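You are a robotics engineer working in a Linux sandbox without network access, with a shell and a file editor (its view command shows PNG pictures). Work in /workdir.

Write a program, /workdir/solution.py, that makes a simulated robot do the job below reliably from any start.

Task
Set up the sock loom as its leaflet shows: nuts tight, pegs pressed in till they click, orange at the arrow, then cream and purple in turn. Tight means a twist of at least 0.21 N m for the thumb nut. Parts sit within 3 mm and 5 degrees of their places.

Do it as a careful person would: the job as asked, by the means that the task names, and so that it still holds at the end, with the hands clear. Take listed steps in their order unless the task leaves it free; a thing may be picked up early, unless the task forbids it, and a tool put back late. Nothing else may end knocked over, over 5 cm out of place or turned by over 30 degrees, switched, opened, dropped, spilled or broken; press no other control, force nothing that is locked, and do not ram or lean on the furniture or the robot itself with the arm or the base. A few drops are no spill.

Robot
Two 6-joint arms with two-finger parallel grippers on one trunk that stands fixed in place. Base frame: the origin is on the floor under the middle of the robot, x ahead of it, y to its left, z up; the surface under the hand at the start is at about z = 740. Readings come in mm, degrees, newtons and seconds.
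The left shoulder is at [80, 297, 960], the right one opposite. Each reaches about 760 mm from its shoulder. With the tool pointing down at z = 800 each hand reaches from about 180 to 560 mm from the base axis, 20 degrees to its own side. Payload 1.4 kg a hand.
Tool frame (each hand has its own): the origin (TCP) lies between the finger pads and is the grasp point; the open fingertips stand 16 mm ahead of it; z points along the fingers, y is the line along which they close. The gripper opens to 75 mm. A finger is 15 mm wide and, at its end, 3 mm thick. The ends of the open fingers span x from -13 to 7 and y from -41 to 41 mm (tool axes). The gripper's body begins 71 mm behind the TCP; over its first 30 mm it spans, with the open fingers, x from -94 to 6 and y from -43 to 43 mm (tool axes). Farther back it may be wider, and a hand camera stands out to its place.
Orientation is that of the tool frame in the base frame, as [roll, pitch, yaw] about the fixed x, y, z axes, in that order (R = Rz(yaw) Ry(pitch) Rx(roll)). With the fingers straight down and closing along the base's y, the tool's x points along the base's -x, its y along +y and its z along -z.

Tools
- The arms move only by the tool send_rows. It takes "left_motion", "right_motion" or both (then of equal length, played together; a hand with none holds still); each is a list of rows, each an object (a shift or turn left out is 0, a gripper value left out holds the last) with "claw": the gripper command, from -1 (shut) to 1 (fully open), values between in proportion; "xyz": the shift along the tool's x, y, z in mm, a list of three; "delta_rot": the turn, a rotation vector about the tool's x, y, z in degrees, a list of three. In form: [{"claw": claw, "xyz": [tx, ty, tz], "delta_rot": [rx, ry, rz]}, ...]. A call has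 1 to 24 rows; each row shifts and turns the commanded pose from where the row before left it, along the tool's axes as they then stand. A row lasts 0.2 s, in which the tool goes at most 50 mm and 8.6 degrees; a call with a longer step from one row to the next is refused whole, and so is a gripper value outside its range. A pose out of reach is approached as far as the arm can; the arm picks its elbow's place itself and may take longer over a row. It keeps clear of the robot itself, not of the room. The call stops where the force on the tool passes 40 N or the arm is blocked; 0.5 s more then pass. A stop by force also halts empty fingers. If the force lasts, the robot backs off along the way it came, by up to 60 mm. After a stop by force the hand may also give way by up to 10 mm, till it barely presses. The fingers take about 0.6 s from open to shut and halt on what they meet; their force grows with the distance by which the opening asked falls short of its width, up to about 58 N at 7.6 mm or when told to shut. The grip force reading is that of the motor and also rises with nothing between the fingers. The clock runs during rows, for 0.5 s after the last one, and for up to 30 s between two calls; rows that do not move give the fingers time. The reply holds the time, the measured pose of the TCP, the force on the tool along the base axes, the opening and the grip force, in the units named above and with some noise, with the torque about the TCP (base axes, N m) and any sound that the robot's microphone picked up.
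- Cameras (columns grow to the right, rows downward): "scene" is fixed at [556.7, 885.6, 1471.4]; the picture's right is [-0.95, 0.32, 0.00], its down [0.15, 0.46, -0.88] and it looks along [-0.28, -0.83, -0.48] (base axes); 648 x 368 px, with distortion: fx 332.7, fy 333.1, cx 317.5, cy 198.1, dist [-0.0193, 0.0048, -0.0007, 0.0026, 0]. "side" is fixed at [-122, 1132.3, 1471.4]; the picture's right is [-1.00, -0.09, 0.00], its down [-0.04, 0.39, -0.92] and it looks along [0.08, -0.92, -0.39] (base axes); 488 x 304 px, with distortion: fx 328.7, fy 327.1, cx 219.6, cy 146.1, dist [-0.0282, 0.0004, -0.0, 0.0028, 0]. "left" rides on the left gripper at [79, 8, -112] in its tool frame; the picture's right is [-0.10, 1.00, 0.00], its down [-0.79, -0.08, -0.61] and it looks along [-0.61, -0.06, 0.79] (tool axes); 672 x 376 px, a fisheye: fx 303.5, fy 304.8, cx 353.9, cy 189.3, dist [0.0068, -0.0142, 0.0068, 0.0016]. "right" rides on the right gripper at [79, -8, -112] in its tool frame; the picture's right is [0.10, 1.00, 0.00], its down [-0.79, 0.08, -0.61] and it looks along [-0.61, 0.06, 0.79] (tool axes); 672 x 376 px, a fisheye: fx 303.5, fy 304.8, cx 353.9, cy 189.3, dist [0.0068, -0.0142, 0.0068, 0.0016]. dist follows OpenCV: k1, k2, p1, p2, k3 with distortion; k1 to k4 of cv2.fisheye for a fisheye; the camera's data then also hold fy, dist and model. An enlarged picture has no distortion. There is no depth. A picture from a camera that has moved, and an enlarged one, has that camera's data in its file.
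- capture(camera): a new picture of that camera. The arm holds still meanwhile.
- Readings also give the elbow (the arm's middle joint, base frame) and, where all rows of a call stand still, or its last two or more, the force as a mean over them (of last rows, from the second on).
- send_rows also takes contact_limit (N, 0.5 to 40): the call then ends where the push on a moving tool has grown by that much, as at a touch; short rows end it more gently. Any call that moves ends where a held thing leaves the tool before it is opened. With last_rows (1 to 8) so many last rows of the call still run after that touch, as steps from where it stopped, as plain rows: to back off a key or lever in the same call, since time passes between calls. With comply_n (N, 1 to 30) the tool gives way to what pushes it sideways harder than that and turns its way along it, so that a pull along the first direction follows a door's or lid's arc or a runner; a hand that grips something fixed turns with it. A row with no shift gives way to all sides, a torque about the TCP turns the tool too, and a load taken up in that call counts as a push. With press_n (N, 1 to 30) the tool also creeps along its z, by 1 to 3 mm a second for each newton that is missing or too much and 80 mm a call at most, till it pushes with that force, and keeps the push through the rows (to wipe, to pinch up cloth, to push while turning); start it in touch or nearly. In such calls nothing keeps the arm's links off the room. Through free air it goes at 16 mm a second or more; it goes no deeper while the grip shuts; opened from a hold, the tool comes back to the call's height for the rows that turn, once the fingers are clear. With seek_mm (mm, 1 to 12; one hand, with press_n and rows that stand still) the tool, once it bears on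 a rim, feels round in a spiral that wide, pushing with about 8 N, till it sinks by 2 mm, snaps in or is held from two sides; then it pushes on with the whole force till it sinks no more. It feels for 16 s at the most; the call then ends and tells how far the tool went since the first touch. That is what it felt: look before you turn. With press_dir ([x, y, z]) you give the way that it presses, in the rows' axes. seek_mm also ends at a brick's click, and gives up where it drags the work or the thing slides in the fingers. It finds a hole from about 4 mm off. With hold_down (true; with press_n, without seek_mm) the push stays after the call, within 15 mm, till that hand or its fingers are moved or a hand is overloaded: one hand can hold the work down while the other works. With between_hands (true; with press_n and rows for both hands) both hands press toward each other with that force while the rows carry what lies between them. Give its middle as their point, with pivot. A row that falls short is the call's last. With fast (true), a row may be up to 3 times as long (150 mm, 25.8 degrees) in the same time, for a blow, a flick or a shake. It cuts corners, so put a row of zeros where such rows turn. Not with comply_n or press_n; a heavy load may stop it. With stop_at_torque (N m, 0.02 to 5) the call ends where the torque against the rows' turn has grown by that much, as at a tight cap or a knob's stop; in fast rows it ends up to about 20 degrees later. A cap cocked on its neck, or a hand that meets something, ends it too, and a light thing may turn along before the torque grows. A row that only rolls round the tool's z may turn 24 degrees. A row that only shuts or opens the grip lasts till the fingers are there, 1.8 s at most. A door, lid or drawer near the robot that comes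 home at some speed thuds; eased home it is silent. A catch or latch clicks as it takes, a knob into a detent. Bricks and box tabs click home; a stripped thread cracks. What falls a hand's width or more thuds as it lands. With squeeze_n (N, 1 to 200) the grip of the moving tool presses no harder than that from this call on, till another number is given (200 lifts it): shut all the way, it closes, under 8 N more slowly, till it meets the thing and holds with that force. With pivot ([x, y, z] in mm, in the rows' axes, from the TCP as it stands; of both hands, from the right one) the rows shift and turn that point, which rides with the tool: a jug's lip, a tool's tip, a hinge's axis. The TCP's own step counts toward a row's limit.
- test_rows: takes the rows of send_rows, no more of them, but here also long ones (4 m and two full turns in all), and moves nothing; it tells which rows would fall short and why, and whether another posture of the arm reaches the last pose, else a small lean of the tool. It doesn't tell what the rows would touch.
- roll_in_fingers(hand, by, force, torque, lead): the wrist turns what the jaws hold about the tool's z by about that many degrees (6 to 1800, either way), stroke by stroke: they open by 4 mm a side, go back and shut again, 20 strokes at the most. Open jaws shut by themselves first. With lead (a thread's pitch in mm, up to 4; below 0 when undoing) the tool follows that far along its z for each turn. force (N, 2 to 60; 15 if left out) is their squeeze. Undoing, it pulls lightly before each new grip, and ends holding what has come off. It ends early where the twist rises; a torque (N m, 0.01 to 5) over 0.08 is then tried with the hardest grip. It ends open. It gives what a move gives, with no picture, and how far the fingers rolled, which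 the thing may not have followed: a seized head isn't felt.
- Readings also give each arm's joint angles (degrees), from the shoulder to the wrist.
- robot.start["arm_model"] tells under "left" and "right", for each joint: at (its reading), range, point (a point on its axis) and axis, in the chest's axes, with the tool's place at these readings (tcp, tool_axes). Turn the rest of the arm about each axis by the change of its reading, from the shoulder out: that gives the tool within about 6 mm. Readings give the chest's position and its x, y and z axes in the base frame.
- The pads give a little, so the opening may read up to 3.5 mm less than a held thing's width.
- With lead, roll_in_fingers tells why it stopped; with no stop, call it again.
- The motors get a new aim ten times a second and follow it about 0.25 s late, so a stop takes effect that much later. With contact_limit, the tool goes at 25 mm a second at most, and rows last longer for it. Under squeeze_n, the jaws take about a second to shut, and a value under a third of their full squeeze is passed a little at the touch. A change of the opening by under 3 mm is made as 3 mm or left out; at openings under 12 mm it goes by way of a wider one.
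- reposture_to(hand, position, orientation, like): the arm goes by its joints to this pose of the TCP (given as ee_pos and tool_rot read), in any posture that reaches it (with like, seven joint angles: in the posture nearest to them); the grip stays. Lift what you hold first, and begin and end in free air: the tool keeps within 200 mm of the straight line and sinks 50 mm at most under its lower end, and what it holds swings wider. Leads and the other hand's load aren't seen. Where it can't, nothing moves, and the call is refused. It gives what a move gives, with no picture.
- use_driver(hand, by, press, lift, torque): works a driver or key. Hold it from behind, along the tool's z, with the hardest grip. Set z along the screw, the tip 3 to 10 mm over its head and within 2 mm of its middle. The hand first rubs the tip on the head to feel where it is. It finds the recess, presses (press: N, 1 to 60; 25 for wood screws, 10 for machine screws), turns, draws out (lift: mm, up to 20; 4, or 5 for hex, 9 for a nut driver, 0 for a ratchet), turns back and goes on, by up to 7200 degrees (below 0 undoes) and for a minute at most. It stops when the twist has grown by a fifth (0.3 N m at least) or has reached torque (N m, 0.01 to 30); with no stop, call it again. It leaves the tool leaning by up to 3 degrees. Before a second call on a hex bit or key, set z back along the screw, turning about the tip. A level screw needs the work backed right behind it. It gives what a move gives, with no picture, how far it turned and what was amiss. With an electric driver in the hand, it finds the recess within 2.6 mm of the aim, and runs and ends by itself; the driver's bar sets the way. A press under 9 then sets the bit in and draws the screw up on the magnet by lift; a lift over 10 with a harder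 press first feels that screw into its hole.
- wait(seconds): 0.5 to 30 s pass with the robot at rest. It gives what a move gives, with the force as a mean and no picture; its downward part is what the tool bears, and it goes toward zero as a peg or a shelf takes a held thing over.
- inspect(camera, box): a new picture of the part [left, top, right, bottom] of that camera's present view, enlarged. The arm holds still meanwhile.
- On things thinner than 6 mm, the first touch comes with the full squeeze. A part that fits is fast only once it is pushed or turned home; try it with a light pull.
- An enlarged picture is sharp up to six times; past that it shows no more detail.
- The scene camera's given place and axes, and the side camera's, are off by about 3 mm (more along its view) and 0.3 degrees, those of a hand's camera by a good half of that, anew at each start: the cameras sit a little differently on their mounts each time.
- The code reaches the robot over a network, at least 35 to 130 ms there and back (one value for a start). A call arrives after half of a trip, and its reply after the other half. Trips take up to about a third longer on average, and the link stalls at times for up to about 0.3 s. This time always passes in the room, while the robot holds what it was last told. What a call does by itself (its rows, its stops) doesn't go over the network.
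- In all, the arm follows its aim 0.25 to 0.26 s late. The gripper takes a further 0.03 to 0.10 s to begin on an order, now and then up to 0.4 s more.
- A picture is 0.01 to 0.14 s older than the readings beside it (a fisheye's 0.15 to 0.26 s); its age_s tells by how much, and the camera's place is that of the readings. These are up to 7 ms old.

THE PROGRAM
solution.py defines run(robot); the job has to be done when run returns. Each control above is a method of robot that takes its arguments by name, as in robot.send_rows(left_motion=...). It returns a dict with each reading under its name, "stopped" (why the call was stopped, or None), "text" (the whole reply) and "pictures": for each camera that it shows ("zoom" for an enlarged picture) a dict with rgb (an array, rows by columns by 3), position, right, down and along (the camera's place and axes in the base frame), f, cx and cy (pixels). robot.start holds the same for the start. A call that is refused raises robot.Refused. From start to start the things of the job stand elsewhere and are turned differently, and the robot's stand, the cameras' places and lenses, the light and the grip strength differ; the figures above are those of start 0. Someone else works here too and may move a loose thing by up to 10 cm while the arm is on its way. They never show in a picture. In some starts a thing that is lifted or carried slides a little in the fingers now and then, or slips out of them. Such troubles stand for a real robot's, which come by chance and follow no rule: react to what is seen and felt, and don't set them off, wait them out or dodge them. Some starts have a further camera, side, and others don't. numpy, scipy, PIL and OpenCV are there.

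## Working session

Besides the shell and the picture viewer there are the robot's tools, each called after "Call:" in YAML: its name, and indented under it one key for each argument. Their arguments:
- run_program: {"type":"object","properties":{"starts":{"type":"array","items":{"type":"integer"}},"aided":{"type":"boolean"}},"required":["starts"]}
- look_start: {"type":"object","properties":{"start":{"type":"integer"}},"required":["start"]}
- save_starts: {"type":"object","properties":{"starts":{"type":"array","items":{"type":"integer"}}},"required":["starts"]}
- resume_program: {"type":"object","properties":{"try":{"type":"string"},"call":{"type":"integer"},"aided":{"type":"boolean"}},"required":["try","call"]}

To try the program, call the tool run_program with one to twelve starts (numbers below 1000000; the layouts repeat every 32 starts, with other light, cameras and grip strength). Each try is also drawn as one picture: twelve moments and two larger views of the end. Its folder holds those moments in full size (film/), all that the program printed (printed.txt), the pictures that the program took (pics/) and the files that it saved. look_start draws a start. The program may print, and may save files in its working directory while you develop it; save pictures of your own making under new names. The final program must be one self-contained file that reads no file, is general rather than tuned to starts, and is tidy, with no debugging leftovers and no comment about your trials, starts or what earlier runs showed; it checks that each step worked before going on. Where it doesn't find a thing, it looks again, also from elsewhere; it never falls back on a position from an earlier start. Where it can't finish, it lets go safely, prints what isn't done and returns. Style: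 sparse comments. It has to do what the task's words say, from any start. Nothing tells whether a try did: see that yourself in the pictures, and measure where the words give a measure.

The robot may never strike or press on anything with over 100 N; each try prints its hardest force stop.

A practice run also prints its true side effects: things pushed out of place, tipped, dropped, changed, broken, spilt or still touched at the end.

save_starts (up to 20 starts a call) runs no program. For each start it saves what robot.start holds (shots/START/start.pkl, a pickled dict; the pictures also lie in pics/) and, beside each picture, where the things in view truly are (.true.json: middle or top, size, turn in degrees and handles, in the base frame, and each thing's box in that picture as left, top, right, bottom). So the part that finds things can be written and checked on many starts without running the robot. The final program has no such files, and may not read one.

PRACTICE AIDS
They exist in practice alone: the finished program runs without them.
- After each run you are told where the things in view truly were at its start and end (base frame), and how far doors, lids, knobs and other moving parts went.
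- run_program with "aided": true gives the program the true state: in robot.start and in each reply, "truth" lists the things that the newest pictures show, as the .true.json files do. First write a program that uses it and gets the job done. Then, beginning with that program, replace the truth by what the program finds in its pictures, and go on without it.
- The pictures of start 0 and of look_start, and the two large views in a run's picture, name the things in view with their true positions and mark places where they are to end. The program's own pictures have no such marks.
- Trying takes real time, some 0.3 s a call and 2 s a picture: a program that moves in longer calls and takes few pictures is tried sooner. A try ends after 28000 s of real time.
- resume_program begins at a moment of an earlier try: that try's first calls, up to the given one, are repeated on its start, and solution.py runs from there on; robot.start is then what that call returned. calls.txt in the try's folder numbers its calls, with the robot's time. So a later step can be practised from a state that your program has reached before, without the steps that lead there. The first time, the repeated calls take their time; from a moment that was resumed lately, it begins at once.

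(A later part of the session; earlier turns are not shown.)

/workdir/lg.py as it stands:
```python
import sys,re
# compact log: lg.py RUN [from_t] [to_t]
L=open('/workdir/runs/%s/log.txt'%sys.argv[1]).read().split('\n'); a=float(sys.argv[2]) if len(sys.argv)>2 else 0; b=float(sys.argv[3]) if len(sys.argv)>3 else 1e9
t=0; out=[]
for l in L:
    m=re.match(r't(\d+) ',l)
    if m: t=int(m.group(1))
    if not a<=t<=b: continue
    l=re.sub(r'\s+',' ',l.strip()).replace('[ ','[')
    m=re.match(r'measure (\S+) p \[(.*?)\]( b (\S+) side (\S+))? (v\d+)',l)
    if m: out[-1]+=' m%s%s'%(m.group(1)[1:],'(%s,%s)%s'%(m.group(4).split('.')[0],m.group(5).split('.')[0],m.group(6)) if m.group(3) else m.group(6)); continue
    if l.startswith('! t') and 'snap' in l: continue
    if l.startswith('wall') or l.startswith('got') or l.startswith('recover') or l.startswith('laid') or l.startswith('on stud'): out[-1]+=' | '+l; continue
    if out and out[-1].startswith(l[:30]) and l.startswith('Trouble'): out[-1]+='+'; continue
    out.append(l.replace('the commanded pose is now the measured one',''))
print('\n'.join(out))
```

Call:
run_program:
  starts: [33,34,35,36,37,38,39,40,41,42,45,47]

```text
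start 33: the program ran to its end; ended at 2418 s after 1396 calls; force stops 1, the hardest at 40 N; side effects: none; picture: runs/032_start33/film.png
truly, at the start (base frame, mm): loom bridge middle [232.0, 64.0, 754.0], turned 89.0 degrees; loom bridge middle [336.0, -280.0, 757.0], turned 70.0 degrees; thumb nut middle [290.0, -65.0, 758.0], turned 126.0 degrees; thumb nut middle [333.0, -142.0, 758.0], turned -173.0 degrees; loom peg middle [397.0, 230.0, 779.0], turned -90.0 degrees; loom peg middle [355.0, -443.0, 758.0], turned -79.0 degrees; loom peg middle [308.0, 149.0, 758.0], turned -95.0 degrees; loom peg middle [295.0, -365.0, 779.0], turned -90.0 degrees; loom peg middle [370.0, 277.0, 758.0], turned 5.0 degrees; loom peg middle [230.0, -470.0, 753.0], turned -127.0 degrees; loom peg middle [363.0, 185.0, 779.0], turned -90.0 degrees; loom peg middle [363.0, -365.0, 779.0], turned -90.0 degrees; loom peg middle [431.0, 185.0, 779.0], turned -90.0 degrees; loom peg middle [410.0, -321.0, 758.0], turned -75.0 degrees; loom peg middle [422.0, 305.0, 758.0], turned 44.0 degrees; loom peg middle [432.0, -468.0, 758.0], turned 23.0 degrees
truly, at the end (base frame, mm): loom bridge middle [439.0, 63.0, 765.0], turned 90.0 degrees; loom bridge middle [439.0, -243.0, 765.0], turned -90.0 degrees; thumb nut middle [439.0, -263.0, 778.0], turned 111.0 degrees; thumb nut middle [439.0, 83.0, 778.0], turned -176.0 degrees; loom peg middle [406.0, 0.0, 787.0], turned -27.0 degrees; loom peg middle [472.0, -90.0, 787.0], turned -80.0 degrees; loom peg middle [472.0, -180.0, 787.0], turned -178.0 degrees; loom peg middle [472.0, -150.0, 787.0], turned 52.0 degrees; loom peg middle [406.0, -180.0, 787.0], turned 4.0 degrees; loom peg middle [471.0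, -31.0, 787.0], turned 122.0 degrees; loom peg middle [406.0, -60.0, 787.0], turned -16.0 degrees; loom peg middle [439.0, -209.0, 787.0], turned 147.0 degrees; loom peg middle [472.0, 0.0, 787.0], turned -4.0 degrees; loom peg middle [406.0, -30.0, 787.0], turned -125.0 degrees; loom peg middle [406.0, -120.0, 787.0], turned -36.0 degrees; loom peg middle [406.0, -90.0, 787.0], turned 36.0 degrees

start 34: the program ran to its end; ended at 2519 s after 1479 calls; force stops 0; side effects: none; picture: runs/032_start34/film.png
truly, at the start (base frame, mm): loom bridge middle [281.0, -63.0, 754.0], turned -85.0 degrees; loom bridge middle [355.0, -238.0, 757.0], turned -90.0 degrees; thumb nut middle [381.0, -36.0, 758.0], turned -81.0 degrees; thumb nut middle [387.0, -132.0, 758.0], turned 166.0 degrees; loom peg middle [411.0, 294.0, 758.0], turned -168.0 degrees; loom peg middle [469.0, -511.0, 754.0], turned 19.0 degrees; loom peg middle [347.0, 108.0, 758.0], turned -121.0 degrees; loom peg middle [381.0, -321.0, 758.0], turned -38.0 degrees; loom peg middle [306.0, 271.0, 758.0], turned -46.0 degrees; loom peg middle [342.0, -472.0, 758.0], turned -13.0 degrees; loom peg middle [416.0, 143.0, 758.0], turned -105.0 degrees; loom peg middle [439.0, -323.0, 758.0], turned 48.0 degrees; loom peg middle [490.0, 151.0, 758.0], turned -85.0 degrees; loom peg middle [481.0, -365.0, 779.0], turned -90.0 degrees; loom peg middle [463.0, 290.0, 758.0], turned -93.0 degrees; loom peg middle [515.0, -410.0, 779.0], turned -90.0 degrees
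truly, at the end (base frame, mm): loom bridge middle [489.0, 63.0, 765.0], turned 90.0 degrees; loom bridge middle [489.0, -243.0, 765.0], turned -90.0 degrees; thumb nut middle [489.0, 83.0, 778.0], turned -26.0 degrees; thumb nut middle [489.0, -263.0, 778.0], turned 155.0 degrees; loom peg middle [456.0, 0.0, 787.0], turned 156.0 degrees; loom peg middle [521.0, -32.0, 788.0], turned 136.0 degrees; loom peg middle [522.0, 0.0, 787.0], turned 161.0 degrees; loom peg middle [522.0, -150.0, 787.0], turned -146.0 degrees; loom peg middle [456.0, -120.0, 787.0], turned 148.0 degrees; loom peg middle [456.0, -30.0, 787.0], turned -130.0 degrees; loom peg middle [522.0, -120.0, 787.0], turned -112.0 degrees; loom peg middle [489.0, 29.0, 787.0], turned 55.0 degrees; loom peg middle [522.0, -180.0, 787.0], turned -151.0 degrees; loom peg middle [456.0, -150.0, 787.0], turned 36.0 degrees; loom peg middle [522.0, -60.0, 787.0], turned 158.0 degrees; loom peg middle [456.0, -90.0, 787.0], turned -58.0 degrees

start 35: the program ran to its end; ended at 2678 s after 1500 calls; force stops 0; side effects: none; picture: runs/032_start35/film.png
truly, at the start (base frame, mm): loom bridge middle [328.0, 120.0, 753.0], turned 93.0 degrees; loom bridge middle [411.0, -373.0, 757.0], turned 25.0 degrees; thumb nut middle [448.0, -139.0, 758.0], turned 80.0 degrees; thumb nut middle [446.0, -234.0, 758.0], turned -163.0 degrees; loom peg middle [523.0, 211.0, 758.0], turned 56.0 degrees; loom peg middle [506.0, -610.0, 753.0], turned -167.0 degrees; loom peg middle [395.0, 85.0, 779.0], turned -90.0 degrees; loom peg middle [410.0, -435.0, 758.0], turned -91.0 degrees; loom peg middle [450.0, 228.0, 754.0], turned 156.0 degrees; loom peg middle [415.0, -550.0, 758.0], turned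 -118.0 degrees; loom peg middle [463.0, 85.0, 779.0], turned -90.0 degrees; loom peg middle [463.0, -465.0, 779.0], turned -90.0 degrees; loom peg middle [481.0, 52.0, 758.0], turned -105.0 degrees; loom peg middle [551.0, -432.0, 758.0], turned -100.0 degrees; loom peg middle [557.0, 189.0, 758.0], turned -171.0 degrees; loom peg middle [565.0, -510.0, 779.0], turned -90.0 degrees
truly, at the end (base frame, mm): loom bridge middle [539.0, -36.0, 765.0], turned 90.0 degrees; loom bridge middle [539.0, -342.0, 765.0], turned -90.0 degrees; thumb nut middle [539.0, -16.0, 778.0], turned 70.0 degrees; thumb nut middle [539.0, -362.0, 778.0], turned -116.0 degrees; loom peg middle [506.0, -99.0, 787.0], turned -49.0 degrees; loom peg middle [572.0, -249.0, 787.0], turned -162.0 degrees; loom peg middle [506.0, -279.0, 787.0], turned -132.0 degrees; loom peg middle [572.0, -129.0, 787.0], turned 153.0 degrees; loom peg middle [506.0, -219.0, 787.0], turned -64.0 degrees; loom peg middle [506.0, -189.0, 787.0], turned -149.0 degrees; loom peg middle [506.0, -159.0, 787.0], turned -117.0 degrees; loom peg middle [539.0, -308.0, 787.0], turned 29.0 degrees; loom peg middle [572.0, -279.0, 787.0], turned -164.0 degrees; loom peg middle [506.0, -249.0, 788.0], turned -11.0 degrees; loom peg middle [572.0, -219.0, 787.0], turned 143.0 degrees; loom peg middle [506.0, -129.0, 787.0], turned -40.0 degrees
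solution.py:1977: RuntimeWarning: invalid value encountered in arcsin
  h=a.held; return 'p %s b %.1f side %.1f'%(h.p,swing(h),np.degrees(np.arcsin(-h.R[1,2]))) if h.kind=='peg' else 'p %s'%h.p

start 36: the program ran to its end; ended at 2975 s after 1726 calls; force stops 2, the hardest at 42 N; side effects: none; picture: runs/032_start36/film.png
truly, at the start (base frame, mm): loom bridge middle [333.0, -232.0, 755.0], turned -76.0 degrees; loom bridge middle [405.0, -288.0, 757.0], turned -90.0 degrees; thumb nut middle [412.0, -70.0, 758.0], turned 95.0 degrees; thumb nut middle [438.0, -176.0, 758.0], turned 109.0 degrees; loom peg middle [508.0, 221.0, 758.0], turned 53.0 degrees; loom peg middle [535.0, -508.0, 758.0], turned -100.0 degrees; loom peg middle [370.0, 108.0, 758.0], turned -106.0 degrees; loom peg middle [395.0, -415.0, 779.0], turned -90.0 degrees; loom peg middle [464.0, 230.0, 758.0], turned 148.0 degrees; loom peg middle [367.0, -505.0, 758.0], turned -29.0 degrees; loom peg middle [463.0, 135.0, 779.0], turned -90.0 degrees; loom peg middle [462.0, -361.0, 758.0], turned -84.0 degrees; loom peg middle [572.0, 98.0, 758.0], turned -98.0 degrees; loom peg middle [493.0, -378.0, 758.0], turned -105.0 degrees; loom peg middle [586.0, 216.0, 758.0], turned 70.0 degrees; loom peg middle [574.0, -500.0, 758.0], turned -102.0 degrees
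truly, at the end (base frame, mm): loom bridge middle [539.0, 14.0, 765.0], turned 90.0 degrees; loom bridge middle [539.0, -293.0, 765.0], turned -90.0 degrees; thumb nut middle [539.0, 34.0, 778.0], turned 76.0 degrees; thumb nut middle [539.0, -312.0, 778.0], turned -91.0 degrees; loom peg middle [506.0, -49.0, 787.0], turned 165.0 degrees; loom peg middle [572.0, -79.0, 787.0], turned -141.0 degrees; loom peg middle [506.0, -169.0, 787.0], turned -178.0 degrees; loom peg middle [506.0, -199.0, 787.0], turned 32.0 degrees; loom peg middle [506.0, -109.0, 787.0], turned 123.0 degrees; loom peg middle [572.0, -139.0, 787.0], turned -147.0 degrees; loom peg middle [506.0, -229.0, 787.0], turned -126.0 degrees; loom peg middle [539.0, -259.0, 787.0], turned -9.0 degrees; loom peg middle [572.0, -229.0, 787.0], turned 173.0 degrees; loom peg middle [506.0, -80.0, 787.0], turned 162.0 degrees; loom peg middle [572.0, -49.0, 787.0], turned -169.0 degrees; loom peg middle [506.0, -139.0, 787.0], turned -145.0 degrees

start 37: the program ran to its end; ended at 4368 s after 2471 calls; force stops 1, the hardest at 40 N; side effects: none; picture: runs/032_start37/film.png
truly, at the start (base frame, mm): loom bridge middle [380.0, 74.0, 757.0], turned -168.0 degrees; loom bridge middle [405.0, -188.0, 757.0], turned -90.0 degrees; thumb nut middle [415.0, 0.0, 758.0], turned -90.0 degrees; thumb nut middle [415.0, -80.0, 758.0], turned -90.0 degrees; loom peg middle [447.0, 321.0, 758.0], turned -124.0 degrees; loom peg middle [496.0, -440.0, 758.0], turned -105.0 degrees; loom peg middle [432.0, 196.0, 758.0], turned -121.0 degrees; loom peg middle [428.0, -278.0, 758.0], turned -107.0 degrees; loom peg middle [416.0, 317.0, 758.0], turned -115.0 degrees; loom peg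 middle [430.0, -462.0, 747.0], turned -90.0 degrees; loom peg middle [509.0, 200.0, 758.0], turned -84.0 degrees; loom peg middle [463.0, -315.0, 779.0], turned -90.0 degrees; loom peg middle [576.0, 195.0, 758.0], turned 62.0 degrees; loom peg middle [531.0, -315.0, 779.0], turned -90.0 degrees; loom peg middle [565.0, 280.0, 779.0], turned -90.0 degrees; loom peg middle [589.0, -459.0, 753.0], turned -55.0 degrees
truly, at the end (base frame, mm): loom bridge middle [539.0, -194.0, 765.0], turned -90.0 degrees; loom bridge middle [539.0, 112.0, 765.0], turned 90.0 degrees; thumb nut middle [539.0, 132.0, 778.0], turned -125.0 degrees; thumb nut middle [539.0, -214.0, 778.0], turned -102.0 degrees; loom peg middle [506.0, 49.0, 787.0], turned -144.0 degrees; loom peg middle [506.0, -41.0, 788.0], turned 17.0 degrees; loom peg middle [572.0, 49.0, 787.0], turned 171.0 degrees; loom peg middle [506.0, 19.0, 787.0], turned -130.0 degrees; loom peg middle [572.0, -131.0, 787.0], turned -147.0 degrees; loom peg middle [572.0, -41.0, 787.0], turned 132.0 degrees; loom peg middle [506.0, -71.0, 787.0], turned -55.0 degrees; loom peg middle [539.0, -160.0, 787.0], turned 74.0 degrees; loom peg middle [506.0, -131.0, 787.0], turned 156.0 degrees; loom peg middle [506.0, -101.0, 787.0], turned -67.0 degrees; loom peg middle [506.0, -11.0, 787.0], turned -95.0 degrees; loom peg middle [572.0, -101.0, 787.0], turned -139.0 degrees
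solution.py:1977: RuntimeWarning: invalid value encountered in arcsin
  h=a.held; return 'p %s b %.1f side %.1f'%(h.p,swing(h),np.degrees(np.arcsin(-h.R[1,2]))) if h.kind=='peg' else 'p %s'%h.p

start 38: the program ran to its end; ended at 1762 s after 989 calls; force stops 0; side effects: none; picture: runs/032_start38/film.png
truly, at the start (base frame, mm): loom bridge middle [255.0, 62.0, 757.0], turned -90.0 degrees; loom bridge middle [501.0, -222.0, 757.0], turned -108.0 degrees; thumb nut middle [265.0, -50.0, 758.0], turned -90.0 degrees; thumb nut middle [252.0, -146.0, 758.0], turned -43.0 degrees; loom peg middle [361.0, 340.0, 747.0], turned 79.0 degrees; loom peg middle [381.0, -547.0, 747.0], turned -65.0 degrees; loom peg middle [210.0, 213.0, 758.0], turned -166.0 degrees; loom peg middle [245.0, -365.0, 779.0], turned -90.0 degrees; loom peg middle [287.0, 303.0, 758.0], turned -9.0 degrees; loom peg middle [241.0, -535.0, 747.0], turned 89.0 degrees; loom peg middle [313.0, 185.0, 779.0], turned -90.0 degrees; loom peg middle [306.0, -335.0, 758.0], turned -90.0 degrees; loom peg middle [381.0, 185.0, 779.0], turned -90.0 degrees; loom peg middle [381.0, -365.0, 779.0], turned -90.0 degrees; loom peg middle [467.0, 296.0, 758.0], turned -105.0 degrees; loom peg middle [430.0, -483.0, 758.0], turned -112.0 degrees
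truly, at the end (base frame, mm): loom bridge middle [389.0, -243.0, 765.0], turned -90.0 degrees; loom bridge middle [391.0, 64.0, 765.0], turned 90.0 degrees; thumb nut middle [389.0, -263.0, 778.0], turned -104.0 degrees; thumb nut middle [391.0, 83.0, 778.0], turned -80.0 degrees; loom peg middle [357.0, 1.0, 787.0], turned 89.0 degrees; loom peg middle [381.0, -547.0, 747.0], turned -65.0 degrees; loom peg middle [422.0, -180.0, 787.0], turned 125.0 degrees; loom peg middle [245.0, -365.0, 779.0], turned -90.0 degrees; loom peg middle [357.0, -120.0, 787.0], turned 110.0 degrees; loom peg middle [241.0, -535.0, 747.0], turned 89.0 degrees; loom peg middle [357.0, -59.0, 787.0], turned -21.0 degrees; loom peg middle [306.0, -335.0, 758.0], turned -90.0 degrees; loom peg middle [423.0, 0.0, 787.0], turned -11.0 degrees; loom peg middle [381.0, -365.0, 779.0], turned -90.0 degrees; loom peg middle [423.0, -59.0, 787.0], turned -58.0 degrees; loom peg middle [430.0, -483.0, 758.0], turned -112.0 degrees

start 39: the program ran to its end; ended at 2846 s after 1620 calls; force stops 0; side effects: none; picture: runs/032_start39/film.png
truly, at the start (base frame, mm): loom bridge middle [320.0, 28.0, 757.0], turned 102.0 degrees; loom bridge middle [340.0, -340.0, 757.0], turned -160.0 degrees; thumb nut middle [346.0, -101.0, 758.0], turned 99.0 degrees; thumb nut middle [346.0, -164.0, 758.0], turned 15.0 degrees; loom peg middle [415.0, 240.0, 758.0], turned -140.0 degrees; loom peg middle [467.0, -492.0, 758.0], turned -84.0 degrees; loom peg middle [301.0, 114.0, 758.0], turned 149.0 degrees; loom peg middle [345.0, -415.0, 779.0], turned -90.0 degrees; loom peg middle [370.0, 266.0, 757.0], turned -179.0 degrees; loom peg middle [346.0, -494.0, 758.0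], turned -105.0 degrees; loom peg middle [442.0, 103.0, 758.0], turned 90.0 degrees; loom peg middle [413.0, -368.0, 758.0], turned -177.0 degrees; loom peg middle [499.0, 94.0, 758.0], turned 147.0 degrees; loom peg middle [482.0, -383.0, 758.0], turned -110.0 degrees; loom peg middle [492.0, 255.0, 758.0], turned -86.0 degrees; loom peg middle [515.0, -460.0, 779.0], turned -90.0 degrees
truly, at the end (base frame, mm): loom bridge middle [489.0, 13.0, 765.0], turned 90.0 degrees; loom bridge middle [490.0, -293.0, 765.0], turned -90.0 degrees; thumb nut middle [489.0, 33.0, 778.0], turned 31.0 degrees; thumb nut middle [490.0, -313.0, 778.0], turned 4.0 degrees; loom peg middle [457.0, -50.0, 787.0], turned 154.0 degrees; loom peg middle [523.0, -140.0, 787.0], turned 25.0 degrees; loom peg middle [457.0, -170.0, 787.0], turned 30.0 degrees; loom peg middle [522.0, -80.0, 787.0], turned 10.0 degrees; loom peg middle [523.0, -50.0, 787.0], turned 160.0 degrees; loom peg middle [522.0, -199.0, 788.0], turned 120.0 degrees; loom peg middle [523.0, -170.0, 787.0], turned -135.0 degrees; loom peg middle [490.0, -259.0, 787.0], turned -52.0 degrees; loom peg middle [457.0, -110.0, 787.0], turned 47.0 degrees; loom peg middle [457.0, -140.0, 787.0], turned 10.0 degrees; loom peg middle [523.0, -110.0, 787.0], turned 153.0 degrees; loom peg middle [456.0, -200.0, 787.0], turned -46.0 degrees
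solution.py:1977: RuntimeWarning: invalid value encountered in arcsin
  h=a.held; return 'p %s b %.1f side %.1f'%(h.p,swing(h),np.degrees(np.arcsin(-h.R[1,2]))) if h.kind=='peg' else 'p %s'%h.p

start 40: the program ran to its end; ended at 1646 s after 866 calls; force stops 0; side effects: none; picture: runs/032_start40/film.png
truly, at the start (base frame, mm): loom bridge middle [367.0, 70.0, 757.0], turned 166.0 degrees; loom bridge middle [382.0, -234.0, 757.0], turned 37.0 degrees; thumb nut middle [398.0, -24.0, 758.0], turned 42.0 degrees; thumb nut middle [406.0, -109.0, 758.0], turned -60.0 degrees; loom peg middle [523.0, 337.0, 747.0], turned 80.0 degrees; loom peg middle [472.0, -454.0, 758.0], turned -139.0 degrees; loom peg middle [445.0, 150.0, 758.0], turned -84.0 degrees; loom peg middle [430.0, -325.0, 758.0], turned 128.0 degrees; loom peg middle [353.0, 242.0, 758.0], turned 152.0 degrees; loom peg middle [376.0, -490.0, 758.0], turned 110.0 degrees; loom peg middle [463.0, 185.0, 779.0], turned -90.0 degrees; loom peg middle [463.0, -365.0, 779.0], turned -90.0 degrees; loom peg middle [543.0, 154.0, 758.0], turned -94.0 degrees; loom peg middle [531.0, -365.0, 779.0], turned -90.0 degrees; loom peg middle [547.0, 288.0, 758.0], turned 167.0 degrees; loom peg middle [616.0, -452.0, 758.0], turned -132.0 degrees
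truly, at the end (base frame, mm): loom bridge middle [539.0, 64.0, 765.0], turned 90.0 degrees; loom bridge middle [539.0, -243.0, 765.0], turned -90.0 degrees; thumb nut middle [539.0, 83.0, 778.0], turned 69.0 degrees; thumb nut middle [539.0, -263.0, 778.0], turned -70.0 degrees; loom peg middle [506.0, 0.0, 787.0], turned -69.0 degrees; loom peg middle [472.0, -454.0, 758.0], turned -139.0 degrees; loom peg middle [506.0, -180.0, 787.0], turned 0.0 degrees; loom peg middle [430.0, -325.0, 758.0], turned 128.0 degrees; loom peg middle [572.0, 0.0, 787.0], turned 134.0 degrees; loom peg middle [376.0, -490.0, 758.0], turned 110.0 degrees; loom peg middle [506.0, -60.0, 787.0], turned -24.0 degrees; loom peg middle [463.0, -365.0, 779.0], turned -90.0 degrees; loom peg middle [543.0, 154.0, 758.0], turned -94.0 degrees; loom peg middle [531.0, -365.0, 779.0], turned -90.0 degrees; loom peg middle [505.0, -119.0, 790.0], turned 122.0 degrees; loom peg middle [616.0, -451.0, 758.0], turned -132.0 degrees

start 41: the program ran to its end; ended at 748 s after 395 calls; force stops 0; side effects: none; picture: runs/032_start41/film.png
truly, at the start (base frame, mm): loom bridge middle [386.0, 120.0, 756.0], turned -104.0 degrees; loom bridge middle [684.0, -95.0, 757.0], turned -93.0 degrees; thumb nut middle [460.0, 50.0, 758.0], turned -54.0 degrees; thumb nut middle [432.0, -39.0, 758.0], turned -171.0 degrees; loom peg middle [581.0, 323.0, 758.0], turned -145.0 degrees; loom peg middle [547.0, -360.0, 779.0], turned -90.0 degrees; loom peg middle [482.0, 182.0, 758.0], turned 27.0 degrees; loom peg middle [445.0, -315.0, 779.0], turned -90.0 degrees; loom peg middle [459.0, 327.0, 758.0], turned 151.0 degrees; loom peg middle [487.0, -392.0, 758.0], turned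 -99.0 degrees; loom peg middle [520.0, 189.0, 758.0], turned 151.0 degrees; loom peg middle [513.0, -315.0, 779.0], turned -90.0 degrees; loom peg middle [578.0, 193.0, 758.0], turned 142.0 degrees; loom peg middle [560.0, -275.0, 758.0], turned -141.0 degrees; loom peg middle [642.0, 312.0, 758.0], turned -87.0 degrees; loom peg middle [563.0, -424.0, 758.0], turned 126.0 degrees
truly, at the end (base frame, mm): loom bridge middle [590.0, 113.0, 765.0], turned 90.0 degrees; loom bridge middle [731.0, -85.0, 757.0], turned -100.0 degrees; thumb nut middle [460.0, 50.0, 758.0], turned -54.0 degrees; thumb nut middle [432.0, -39.0, 758.0], turned -171.0 degrees; loom peg middle [581.0, 323.0, 758.0], turned -145.0 degrees; loom peg middle [547.0, -360.0, 779.0], turned -90.0 degrees; loom peg middle [483.0, 182.0, 758.0], turned 27.0 degrees; loom peg middle [445.0, -315.0, 779.0], turned -90.0 degrees; loom peg middle [459.0, 327.0, 758.0], turned 151.0 degrees; loom peg middle [487.0, -392.0, 758.0], turned -99.0 degrees; loom peg middle [520.0, 189.0, 758.0], turned 151.0 degrees; loom peg middle [513.0, -315.0, 779.0], turned -90.0 degrees; loom peg middle [578.0, 193.0, 758.0], turned 142.0 degrees; loom peg middle [560.0, -276.0, 758.0], turned -136.0 degrees; loom peg middle [642.0, 312.0, 758.0], turned -87.0 degrees; loom peg middle [563.0, -424.0, 758.0], turned 126.0 degrees

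start 42: the program ran to its end; ended at 2949 s after 1598 calls; force stops 0; side effects: none; picture: runs/032_start42/film.png
truly, at the start (base frame, mm): loom bridge middle [327.0, 61.0, 757.0], turned -1.0 degrees; loom bridge middle [603.0, -248.0, 757.0], turned 113.0 degrees; thumb nut middle [365.0, -50.0, 758.0], turned -90.0 degrees; thumb nut middle [341.0, -116.0, 758.0], turned -7.0 degrees; loom peg middle [462.0, 264.0, 758.0], turned 103.0 degrees; loom peg middle [392.0, -446.0, 758.0], turned -110.0 degrees; loom peg middle [307.0, 158.0, 758.0], turned -29.0 degrees; loom peg middle [364.0, -327.0, 758.0], turned -112.0 degrees; loom peg middle [314.0, 246.0, 758.0], turned 164.0 degrees; loom peg middle [309.0, -405.0, 758.0], turned -25.0 degrees; loom peg middle [413.0, 185.0, 779.0], turned -90.0 degrees; loom peg middle [421.0, -292.0, 758.0], turned 6.0 degrees; loom peg middle [501.0, 156.0, 758.0], turned 92.0 degrees; loom peg middle [448.0, -323.0, 758.0], turned -64.0 degrees; loom peg middle [496.0, 313.0, 758.0], turned 75.0 degrees; loom peg middle [502.0, -480.0, 758.0], turned 98.0 degrees
truly, at the end (base frame, mm): loom bridge middle [489.0, -242.0, 765.0], turned -90.0 degrees; loom bridge middle [489.0, 64.0, 765.0], turned 90.0 degrees; thumb nut middle [489.0, 84.0, 778.0], turned -95.0 degrees; thumb nut middle [489.0, -262.0, 778.0], turned 135.0 degrees; loom peg middle [456.0, 1.0, 787.0], turned -38.0 degrees; loom peg middle [522.0, -149.0, 787.0], turned 124.0 degrees; loom peg middle [456.0, -119.0, 787.0], turned 8.0 degrees; loom peg middle [456.0, -149.0, 787.0], turned 6.0 degrees; loom peg middle [456.0, -179.0, 787.0], turned 32.0 degrees; loom peg middle [522.0, -29.0, 787.0], turned -146.0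 degrees; loom peg middle [456.0, -59.0, 787.0], turned -26.0 degrees; loom peg middle [489.0, -208.0, 787.0], turned -150.0 degrees; loom peg middle [522.0, -119.0, 787.0], turned -142.0 degrees; loom peg middle [456.0, -29.0, 787.0], turned -127.0 degrees; loom peg middle [522.0, 1.0, 787.0], turned -18.0 degrees; loom peg middle [456.0, -89.0, 787.0], turned 30.0 degrees
solution.py:1977: RuntimeWarning: invalid value encountered in arcsin
  h=a.held; return 'p %s b %.1f side %.1f'%(h.p,swing(h),np.degrees(np.arcsin(-h.R[1,2]))) if h.kind=='peg' else 'p %s'%h.p

start 45: the program ran to its end; ended at 2720 s after 1512 calls; force stops 0; side effects: none; picture: runs/032_start45/film.png
truly, at the start (base frame, mm): loom bridge middle [353.0, 16.0, 757.0], turned -19.0 degrees; loom bridge middle [398.0, -262.0, 757.0], turned 10.0 degrees; thumb nut middle [415.0, -50.0, 758.0], turned -90.0 degrees; thumb nut middle [382.0, -117.0, 758.0], turned -150.0 degrees; loom peg middle [524.0, 281.0, 758.0], turned 138.0 degrees; loom peg middle [478.0, -457.0, 758.0], turned -26.0 degrees; loom peg middle [379.0, 117.0, 758.0], turned 32.0 degrees; loom peg middle [387.0, -316.0, 758.0], turned 145.0 degrees; loom peg middle [360.0, 211.0, 758.0], turned -179.0 degrees; loom peg middle [391.0, -474.0, 758.0], turned 58.0 degrees; loom peg middle [455.0, 127.0, 758.0], turned 96.0 degrees; loom peg middle [443.0, -328.0, 758.0], turned 88.0 degrees; loom peg middle [501.0, 148.0, 758.0], turned 63.0 degrees; loom peg middle [518.0, -324.0, 758.0], turned 103.0 degrees; loom peg middle [585.0, 271.0, 758.0], turned 76.0 degrees; loom peg middle [583.0, -466.0, 758.0], turned 86.0 degrees
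truly, at the end (base frame, mm): loom bridge middle [540.0, 63.0, 765.0], turned 90.0 degrees; loom bridge middle [539.0, -243.0, 765.0], turned -90.0 degrees; thumb nut middle [539.0, -263.0, 778.0], turned -163.0 degrees; thumb nut middle [540.0, 83.0, 778.0], turned -123.0 degrees; loom peg middle [507.0, 0.0, 787.0], turned 130.0 degrees; loom peg middle [573.0, -30.0, 787.0], turned -78.0 degrees; loom peg middle [507.0, -60.0, 787.0], turned -26.0 degrees; loom peg middle [507.0, -150.0, 787.0], turned -176.0 degrees; loom peg middle [573.0, 0.0, 787.0], turned 133.0 degrees; loom peg middle [507.0, -30.0, 787.0], turned 44.0 degrees; loom peg middle [507.0, -120.0, 787.0], turned 94.0 degrees; loom peg middle [539.0, -209.0, 787.0], turned 176.0 degrees; loom peg middle [573.0, -120.0, 787.0], turned -145.0 degrees; loom peg middle [573.0, -150.0, 787.0], turned -178.0 degrees; loom peg middle [507.0, -180.0, 787.0], turned 179.0 degrees; loom peg middle [507.0, -90.0, 788.0], turned 42.0 degrees

start 47: the program ran to its end; ended at 2810 s after 1596 calls; force stops 0; side effects: none; picture: runs/032_start47/film.png
truly, at the start (base frame, mm): loom bridge middle [247.0, -107.0, 757.0], turned 179.0 degrees; loom bridge middle [535.0, -138.0, 757.0], turned 75.0 degrees; thumb nut middle [289.0, 36.0, 758.0], turned 88.0 degrees; thumb nut middle [341.0, -70.0, 758.0], turned -56.0 degrees; loom peg middle [422.0, 344.0, 758.0], turned 70.0 degrees; loom peg middle [417.0, -409.0, 758.0], turned -21.0 degrees; loom peg middle [277.0, 198.0, 758.0], turned 32.0 degrees; loom peg middle [282.0, -267.0, 758.0], turned -86.0 degrees; loom peg middle [256.0, 257.0, 758.0], turned 155.0 degrees; loom peg middle [289.0, -400.0, 758.0], turned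 -105.0 degrees; loom peg middle [393.0, 198.0, 758.0], turned -99.0 degrees; loom peg middle [363.0, -315.0, 779.0], turned -90.0 degrees; loom peg middle [452.0, 201.0, 758.0], turned -87.0 degrees; loom peg middle [431.0, -315.0, 779.0], turned -90.0 degrees; loom peg middle [455.0, 313.0, 758.0], turned -107.0 degrees; loom peg middle [483.0, -398.0, 758.0], turned -61.0 degrees
truly, at the end (base frame, mm): loom bridge middle [439.0, 114.0, 765.0], turned 90.0 degrees; loom bridge middle [439.0, -192.0, 765.0], turned -90.0 degrees; thumb nut middle [439.0, 134.0, 778.0], turned 110.0 degrees; thumb nut middle [439.0, -212.0, 778.0], turned -65.0 degrees; loom peg middle [406.0, 51.0, 787.0], turned 132.0 degrees; loom peg middle [472.0, -99.0, 787.0], turned -168.0 degrees; loom peg middle [472.0, -129.0, 787.0], turned 129.0 degrees; loom peg middle [406.0, -39.0, 787.0], turned -129.0 degrees; loom peg middle [406.0, -9.0, 787.0], turned -27.0 degrees; loom peg middle [472.0, -39.0, 787.0], turned -164.0 degrees; loom peg middle [472.0, 51.0, 787.0], turned 165.0 degrees; loom peg middle [439.0, -158.0, 788.0], turned -63.0 degrees; loom peg middle [472.0, -69.0, 787.0], turned -44.0 degrees; loom peg middle [406.0, -99.0, 787.0], turned 32.0 degrees; loom peg middle [472.0, -9.0, 787.0], turned 100.0 degrees; loom peg middle [472.0, 21.0, 787.0], turned -127.0 degrees
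```

```bash
cd /workdir
for d in runs/032_*; do echo "== $d $(tail -2 $d/log.txt | tr '\n' ' ' | cut -c1-260)"; grep -c Trouble $d/log.txt; done; cat runs/032_*/log.txt | grep Trouble | sed 's/row [0-9]*/row/' | cut -c1-100 | sort | uniq -c | sort -rn
```

```text
== runs/032_start33 The loom is set up. END t2418 open {'brown': 0, 'brass': 0, 'orange': 0, 'purple': 0, 'cream': 0} tight 2 fails 3 cpu 158 MB 386 
3
== runs/032_start34 The loom is set up. END t2519 open {'brown': 0, 'brass': 0, 'orange': 0, 'purple': 0, 'cream': 0} tight 2 fails 0 cpu 141 MB 267 
0
== runs/032_start35 The loom is set up. END t2678 open {'brown': 0, 'brass': 0, 'orange': 0, 'purple': 0, 'cream': 0} tight 2 fails 3 cpu 175 MB 404 
3
== runs/032_start36 The loom is set up. END t2975 open {'brown': 0, 'brass': 0, 'orange': 0, 'purple': 0, 'cream': 0} tight 2 fails 4 cpu 249 MB 291 
7
== runs/032_start37 Not done: 2 x cream peg not fitted END t4368 open {'brown': 0, 'brass': 0, 'orange': 0, 'purple': 0, 'cream': 2} tight 2 fails 35 cpu 522 MB 425 
44
== runs/032_start38 Not done: 1 x purple peg not fitted; 8 x cream peg not fitted END t1762 open {'brown': 0, 'brass': 0, 'orange': 0, 'purple': 1, 'cream': 8} tight 2 fails 1 cpu 145 MB 291 
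1
== runs/032_start39 The loom is set up. END t2846 open {'brown': 0, 'brass': 0, 'orange': 0, 'purple': 0, 'cream': 0} tight 2 fails 9 cpu 240 MB 260 
9
== runs/032_start40 Not done: 4 x purple peg not fitted; 8 x cream peg not fitted END t1646 open {'brown': 0, 'brass': 0, 'orange': 0, 'purple': 4, 'cream': 8} tight 2 fails 4 cpu 110 MB 288 
4
== runs/032_start41 Not done: 1 x bridge not fitted; 2 x thumb nut not fitted; 1 x orange peg not fitted; 7 x purple peg not fitted; 8 x cream peg not fitted; a thumb nut not tight; a thumb nut not tight END t748 open {'brown': 1, 'brass': 2, 'orange': 1, 'purple': 7, 'cream': 8}
12
== runs/032_start42 The loom is set up. END t2949 open {'brown': 0, 'brass': 0, 'orange': 0, 'purple': 0, 'cream': 0} tight 2 fails 6 cpu 229 MB 396 
7
== runs/032_start45 The loom is set up. END t2720 open {'brown': 0, 'brass': 0, 'orange': 0, 'purple': 0, 'cream': 0} tight 2 fails 3 cpu 174 MB 271 
3
== runs/032_start47 Not done: 1 x cream peg not fitted END t2810 open {'brown': 0, 'brass': 0, 'orange': 0, 'purple': 0, 'cream': 1} tight 2 fails 5 cpu 262 MB 293 
9
     33 Trouble: the fingers do not get down
     12 Trouble: no cream peg can be taken
     10 Trouble: the cream peg is not where it was
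      9 Trouble: no bridge can be taken
      5 Trouble: the fingers did not shut on the purple peg
      5 Trouble: stopped in row (left hand): the held thing left the tool; the commanded pose is now the mea
      4 Trouble: the pose is out of reach
      4 Trouble: the bridge is not where it was
      3 Trouble: the orange peg is not where it was
      3 Trouble: stopped in row (right hand): the held thing left the tool; the commanded pose is now the me
      2 Trouble: the purple peg is not where it was
      2 Trouble: the fingers did not shut on the bridge
      2 Trouble: the cream peg cannot be taken as planned
      1 Trouble: the thumb nut is not where it was
      1 Trouble: the purple peg cannot be taken as planned
      1 Trouble: the peg is not to be made out in the fingers
      1 Trouble: the nut cannot be brought to a stud
      1 Trouble: the fingers missed the nut
      1 Trouble: the fingers did not shut on the cream peg
      1 Trouble: stopped in row (left hand): the force on the tool passed its limit at 42 N (the readings ar
      1 Trouble: stopped in row (left hand): the force on the tool passed its limit at 40 N (the readings ar
```

```bash
cd /workdir; python3 lg.py 032_start38 1330 1800 | cut -c1-250; echo; python3 lg.py 032_start38 0 130 | head -3
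```

```text
t1343 PICK left purple [124. 338.9 757.4] h-57 e0 s0.76 yaw -57 lean 50 side 0 open 20 w 13 cost 13.9 d0.0 head v97
! t1344 head pan, tilt: [-16.2, 64.3]
! t1345 head pan, tilt: [-16.2, 64.3]
! t1350 head pan, tilt: [-16.2, 64.3]
! t1352 head pan, tilt: [-16.2, 64.3]
! t1353 head pan, tilt: [-16.2, 64.3]
! t1354 head pan, tilt: [-16.2, 64.3]
! t1357 head pan, tilt: [-16.2, 64.3]
! t1358 head pan, tilt: [-16.2, 64.3] | got w 13.3 p [2. -0. 11.9] b -40.0 side 0.0
! t1360 head pan, tilt: [-16.2, 64.3]
! t1362 head pan, tilt: [-16.2, 64.3]
swipe to 30.0 from -40 | wall [97.5 329. 809.5] yaw -90 lean 5 side 0 gain 67 n 15
! t1366 head pan, tilt: [-16.2, 64.3]
! t1368 head pan, tilt: [-16.2, 64.3]
! t1370 head pan, tilt: [-16.2, 64.3]
! t1375 head pan, tilt: [-16.2, 64.3]
! t1376 head pan, tilt: [-16.2, 64.3]
! t1377 head pan, tilt: [-16.2, 64.3]
! t1379 head pan, tilt: [-16.2, 64.3]
! t1380 head pan, tilt: [-16.2, 64.3]
! t1382 head pan, tilt: [-16.2, 64.3] m.99(27,7)v99
! t1387 head pan, tilt: [-16.2, 64.3] m.92(25,7)v101
! t1388 head pan, tilt: [-16.2, 64.3]
! t1390 head pan, tilt: [-16.2, 64.3]
! t1392 head pan, tilt: [-16.2, 64.3]
! t1393 head pan, tilt: [-16.2, 64.3]
! t1394 head pan, tilt: [-16.2, 64.3]
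! t1396 head pan, tilt: [-16.2, 64.3]
! t1398 head pan, tilt: [-16.2, 64.3] m.90(26,7)v102
enter [33. -30.] yaw -49 q2 60 [0. 0.] seen [2.3 -0.5 -3.7] IN
! t1400 head pan, tilt: [-16.2, 64.3]
! t1401 head pan, tilt: [-16.2, 64.3]
! t1402 head pan, tilt: [-16.2, 64.3]
! t1405 head pan, tilt: [-16.2, 64.3]
! t1406 head pan, tilt: [-16.2, 64.3]
press F 16 depth 10.7 SNAP ()
! t1408 head pan, tilt: [-16.2, 64.3]
! t1410 head pan, tilt: [-16.2, 64.3]
t1410 CARRY left purple [-181. 302.2 758.2] h-73 e-2 s0.68 yaw 17 lean 5 side -2 open 59 w 51 cost 9.8 d0.0 v103
! t1413 head pan, tilt: [-16.2, 64.3]
! t1414 head pan, tilt: [-16.2, 64.3]
! t1418 head pan, tilt: [-16.2, 64.3]
Trouble: the purple peg is not where it was | recover t1418 [-183.9 302.1 805.9] w 58.8 v104
! t1419 head pan, tilt: [-16.2, 64.3]
! t1420 head pan, tilt: [-16.2, 64.3]
! t1423 head pan, tilt: [-16.2, 64.3]
! t1423 head pan, tilt: [-16.2, 64.3]
! t1426 head pan, tilt: [-16.2, 64.3]
! t1429 head pan, tilt: [-16.2, 64.3]
t1429 CARRY left purple [-180.5 302.7 757.9] h-75 e-1 s0.78 yaw -76 lean 22 side -18 open 19 w 10 cost 7.5 d0.0 v106
! t1433 head pan, tilt: [-16.2, 64.3]
! t1434 head pan, tilt: [-16.2, 64.3]
! t1437 head pan, tilt: [-16.2, 64.3]
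! t1440 head pan, tilt: [-16.2, 64.3]
! t1441 head pan, tilt: [-16.2, 64.3]
! t1442 head pan, tilt: [-16.2, 64.3]
! t1445 head pan, tilt: [-16.2, 64.3]
! t1446 head pan, tilt: [-16.2, 64.3]
! t1447 head pan, tilt: [-16.2, 64.3]
! t1448 head pan, tilt: [-16.2, 64.3]
! t1450 head pan, tilt: [-16.2, 64.3] | got w 10.1 p [14.1 1.5 9.6] b -70.0 side -0.0
! t1452 head pan, tilt: [-16.2, 64.3]
! t1453 head pan, tilt: [-16.2, 64.3]
! t1459 head pan, tilt: [-16.2, 64.3]
! t1462 head pan, tilt: [-16.2, 64.3]
! t1464 head pan, tilt: [-16.2, 64.3]
! t1467 head pan, tilt: [-16.2, 64.3]
! t1468 head pan, tilt: [-16.2, 64.3]
! t1471 head pan, tilt: [-16.2, 64.3] | laid yaw -100 lean 19 side -1 [-152.8 -15.4 801.5]
t1471 PICK right purple [-159.1 -25.5 757.4] h-100 e0 s0.74 yaw 80 lean -10 side 0 open 27 w 13 cost 6.7 d0.0 head v109
! t1477 head pan, tilt: [-16.2, 64.3]
! t1478 head pan, tilt: [-16.2, 64.3]
! t1478 head pan, tilt: [-16.2, 64.3]
! t1482 head pan, tilt: [-16.2, 64.3]
! t1485 head pan, tilt: [-16.2, 64.3]
! t1486 head pan, tilt: [-16.2, 64.3]
! t1489 head pan, tilt: [-16.2, 64.3]
! t1491 head pan, tilt: [-16.2, 64.3] | got w 13.3 p [-1.8 0.1 11.7] b 80.0 side -0.0
! t1493 head pan, tilt: [-16.2, 64.3]
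! t1494 head pan, tilt: [-16.2, 64.3]
swipe to 10.0 from 80 | wall [-40.2 -62.3 814.1] yaw 0 lean 35 side 0 gain -67 n 15
! t1499 head pan, tilt: [-16.2, 64.3]
! t1501 head pan, tilt: [-16.2, 64.3]
! t1503 head pan, tilt: [-16.2, 64.3]
! t1505 head pan, tilt: [-16.2, 64.3]
! t1509 head pan, tilt: [-16.2, 64.3]
! t1510 head pan, tilt: [-16.2, 64.3]
! t1511 head pan, tilt: [-16.2, 64.3]
! t1513 head pan, tilt: [-16.2, 64.3]
! t1514 head pan, tilt: [-16.2, 64.3]
! t1516 head pan, tilt: [-16.2, 64.3] m.99(9,-5)v111
! t1518 head pan, tilt: [-16.2, 64.3] m.98(9,-5)v113
! t1520 head pan, tilt: [-16.2, 64.3]
! t1522 head pan, tilt: [-16.2, 64.3]
! t1524 head pan, tilt: [-16.2, 64.3]
! t1526 head pan, tilt: [-16.2, 64.3] m.87(8,-5)v114
enter [32.9 -90. ] yaw 19 q2 105 [0. 0.] seen [1.7 -0.1 -2.8] IN
! t1528 head pan, tilt: [-16.2, 64.3]
! t1529 head pan, tilt: [-16.2, 64.3]
! t1530 head pan, tilt: [-16.2, 64.3]
! t1532 head pan, tilt: [-16.2, 64.3]
! t1534 head pan, tilt: [-16.2, 64.3]
press F 16 depth 10.7 SNAP ()
! t1535 head pan, tilt: [-16.2, 64.3]
! t1537 head pan, tilt: [-16.2, 64.3]
! t1540 head pan, tilt: [-16.2, 64.3]
! t1543 head pan, tilt: [-16.2, 64.3]
! t1546 head pan, tilt: [-16.2, 64.3]
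! t1549 head pan, tilt: [-16.2, 64.3]
! t1552 head pan, tilt: [-16.2, 64.3]
! t1556 head pan, tilt: [-16.2, 64.3]
! t1560 head pan, tilt: [-16.2, 64.3]
! t1564 head pan, tilt: [-16.2, 64.3]
! t1567 head pan, tilt: [-16.2, 64.3]
! t1571 head pan, tilt: [-16.2, 64.3]
t1571 survey {'brown': 0, 'brass': 0, 'orange': 0, 'purple': 0, 'cream': 8, None: 0} v124
! t1576 head pan, tilt: [-16.2, 64.3]
! t1578 head pan, tilt: [-16.2, 64.3]
! t1581 head pan, tilt: [-16.2, 64.3]
! t1585 head pan, tilt: [-16.2, 64.3]
! t1590 head pan, tilt: [-16.2, 64.3]
! t1595 head pan, tilt: [-16.2, 64.3]
! t1599 head pan, tilt: [-16.2, 64.3]
! t1603 head pan, tilt: [-16.2, 64.3]
! t1607 head pan, tilt: [-16.2, 64.3]
! t1611 head pan, tilt: [-16.2, 64.3]
t1611 survey {'brown': 0, 'brass': 0, 'orange': 0, 'purple': 0, 'cream': 8, None: 0} v133
! t1615 head pan, tilt: [-16.2, 64.3]
! t1618 head pan, tilt: [-16.2, 64.3]
! t1621 head pan, tilt: [-16.2, 64.3]
! t1624 head pan, tilt: [-16.2, 64.3]
! t1628 head pan, tilt: [-16.2, 64.3]
! t1632 head pan, tilt: [-16.2, 64.3]
! t1635 head pan, tilt: [-16.2, 64.3]
! t1639 head pan, tilt: [-16.2, 64.3]
! t1642 head pan, tilt: [-16.2, 64.3]
t1642 survey {'brown': 0, 'brass': 0, 'orange': 0, 'purple': 0, 'cream': 8, None: 0} v141
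! t1649 head pan, tilt: [-16.2, 64.3]
! t1652 head pan, tilt: [-16.2, 64.3]
! t1655 head pan, tilt: [-16.2, 64.3]
! t1659 head pan, tilt: [-16.2, 64.3]
! t1662 head pan, tilt: [-16.2, 64.3]
! t1666 head pan, tilt: [-16.2, 64.3]
! t1670 head pan, tilt: [-16.2, 64.3]
! t1675 head pan, tilt: [-16.2, 64.3]
! t1679 head pan, tilt: [-16.2, 64.3]
t1679 survey {'brown': 0, 'brass': 0, 'orange': 0, 'purple': 0, 'cream': 8, None: 0} v149
! t1685 head pan, tilt: [-16.2, 64.3]
! t1687 head pan, tilt: [-16.2, 64.3]
! t1691 head pan, tilt: [-16.2, 64.3]
! t1695 head pan, tilt: [-16.2, 64.3]
! t1698 head pan, tilt: [-16.2, 64.3]
! t1702 head pan, tilt: [-16.2, 64.3]
! t1704 head pan, tilt: [-16.2, 64.3]
! t1708 head pan, tilt: [-16.2, 64.3]
! t1712 head pan, tilt: [-16.2, 64.3]
! t1719 head pan, tilt: [-16.2, 64.3]
! t1721 head pan, tilt: [-16.2, 64.3]
t1721 survey {'brown': 0, 'brass': 0, 'orange': 0, 'purple': 0, 'cream': 8, None: 0} v158
! t1727 head pan, tilt: [-16.2, 64.3]
! t1729 head pan, tilt: [-16.2, 64.3]
! t1733 head pan, tilt: [-16.2, 64.3]
! t1737 head pan, tilt: [-16.2, 64.3]
! t1740 head pan, tilt: [-16.2, 64.3]
! t1745 head pan, tilt: [-16.2, 64.3]
! t1748 head pan, tilt: [-16.2, 64.3]
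! t1752 head pan, tilt: [-16.2, 64.3]
! t1756 head pan, tilt: [-16.2, 64.3]
t1756 survey {'brown': 0, 'brass': 0, 'orange': 0, 'purple': 0, 'cream': 8, None: 0} v166
! t1762 head pan, tilt: [-16.2, 64.3]
Not done: 1 x purple peg not fitted; 8 x cream peg not fitted
END t1762 open {'brown': 0, 'brass': 0, 'orange': 0, 'purple': 1, 'cream': 8} tight 2 fails 1 cpu 145 MB 291


! t1 head pan, tilt: [-16.2, 64.3]
! t2 head pan, tilt: [-16.2, 64.3]
! t4 head pan, tilt: [-16.2, 64.3]
```

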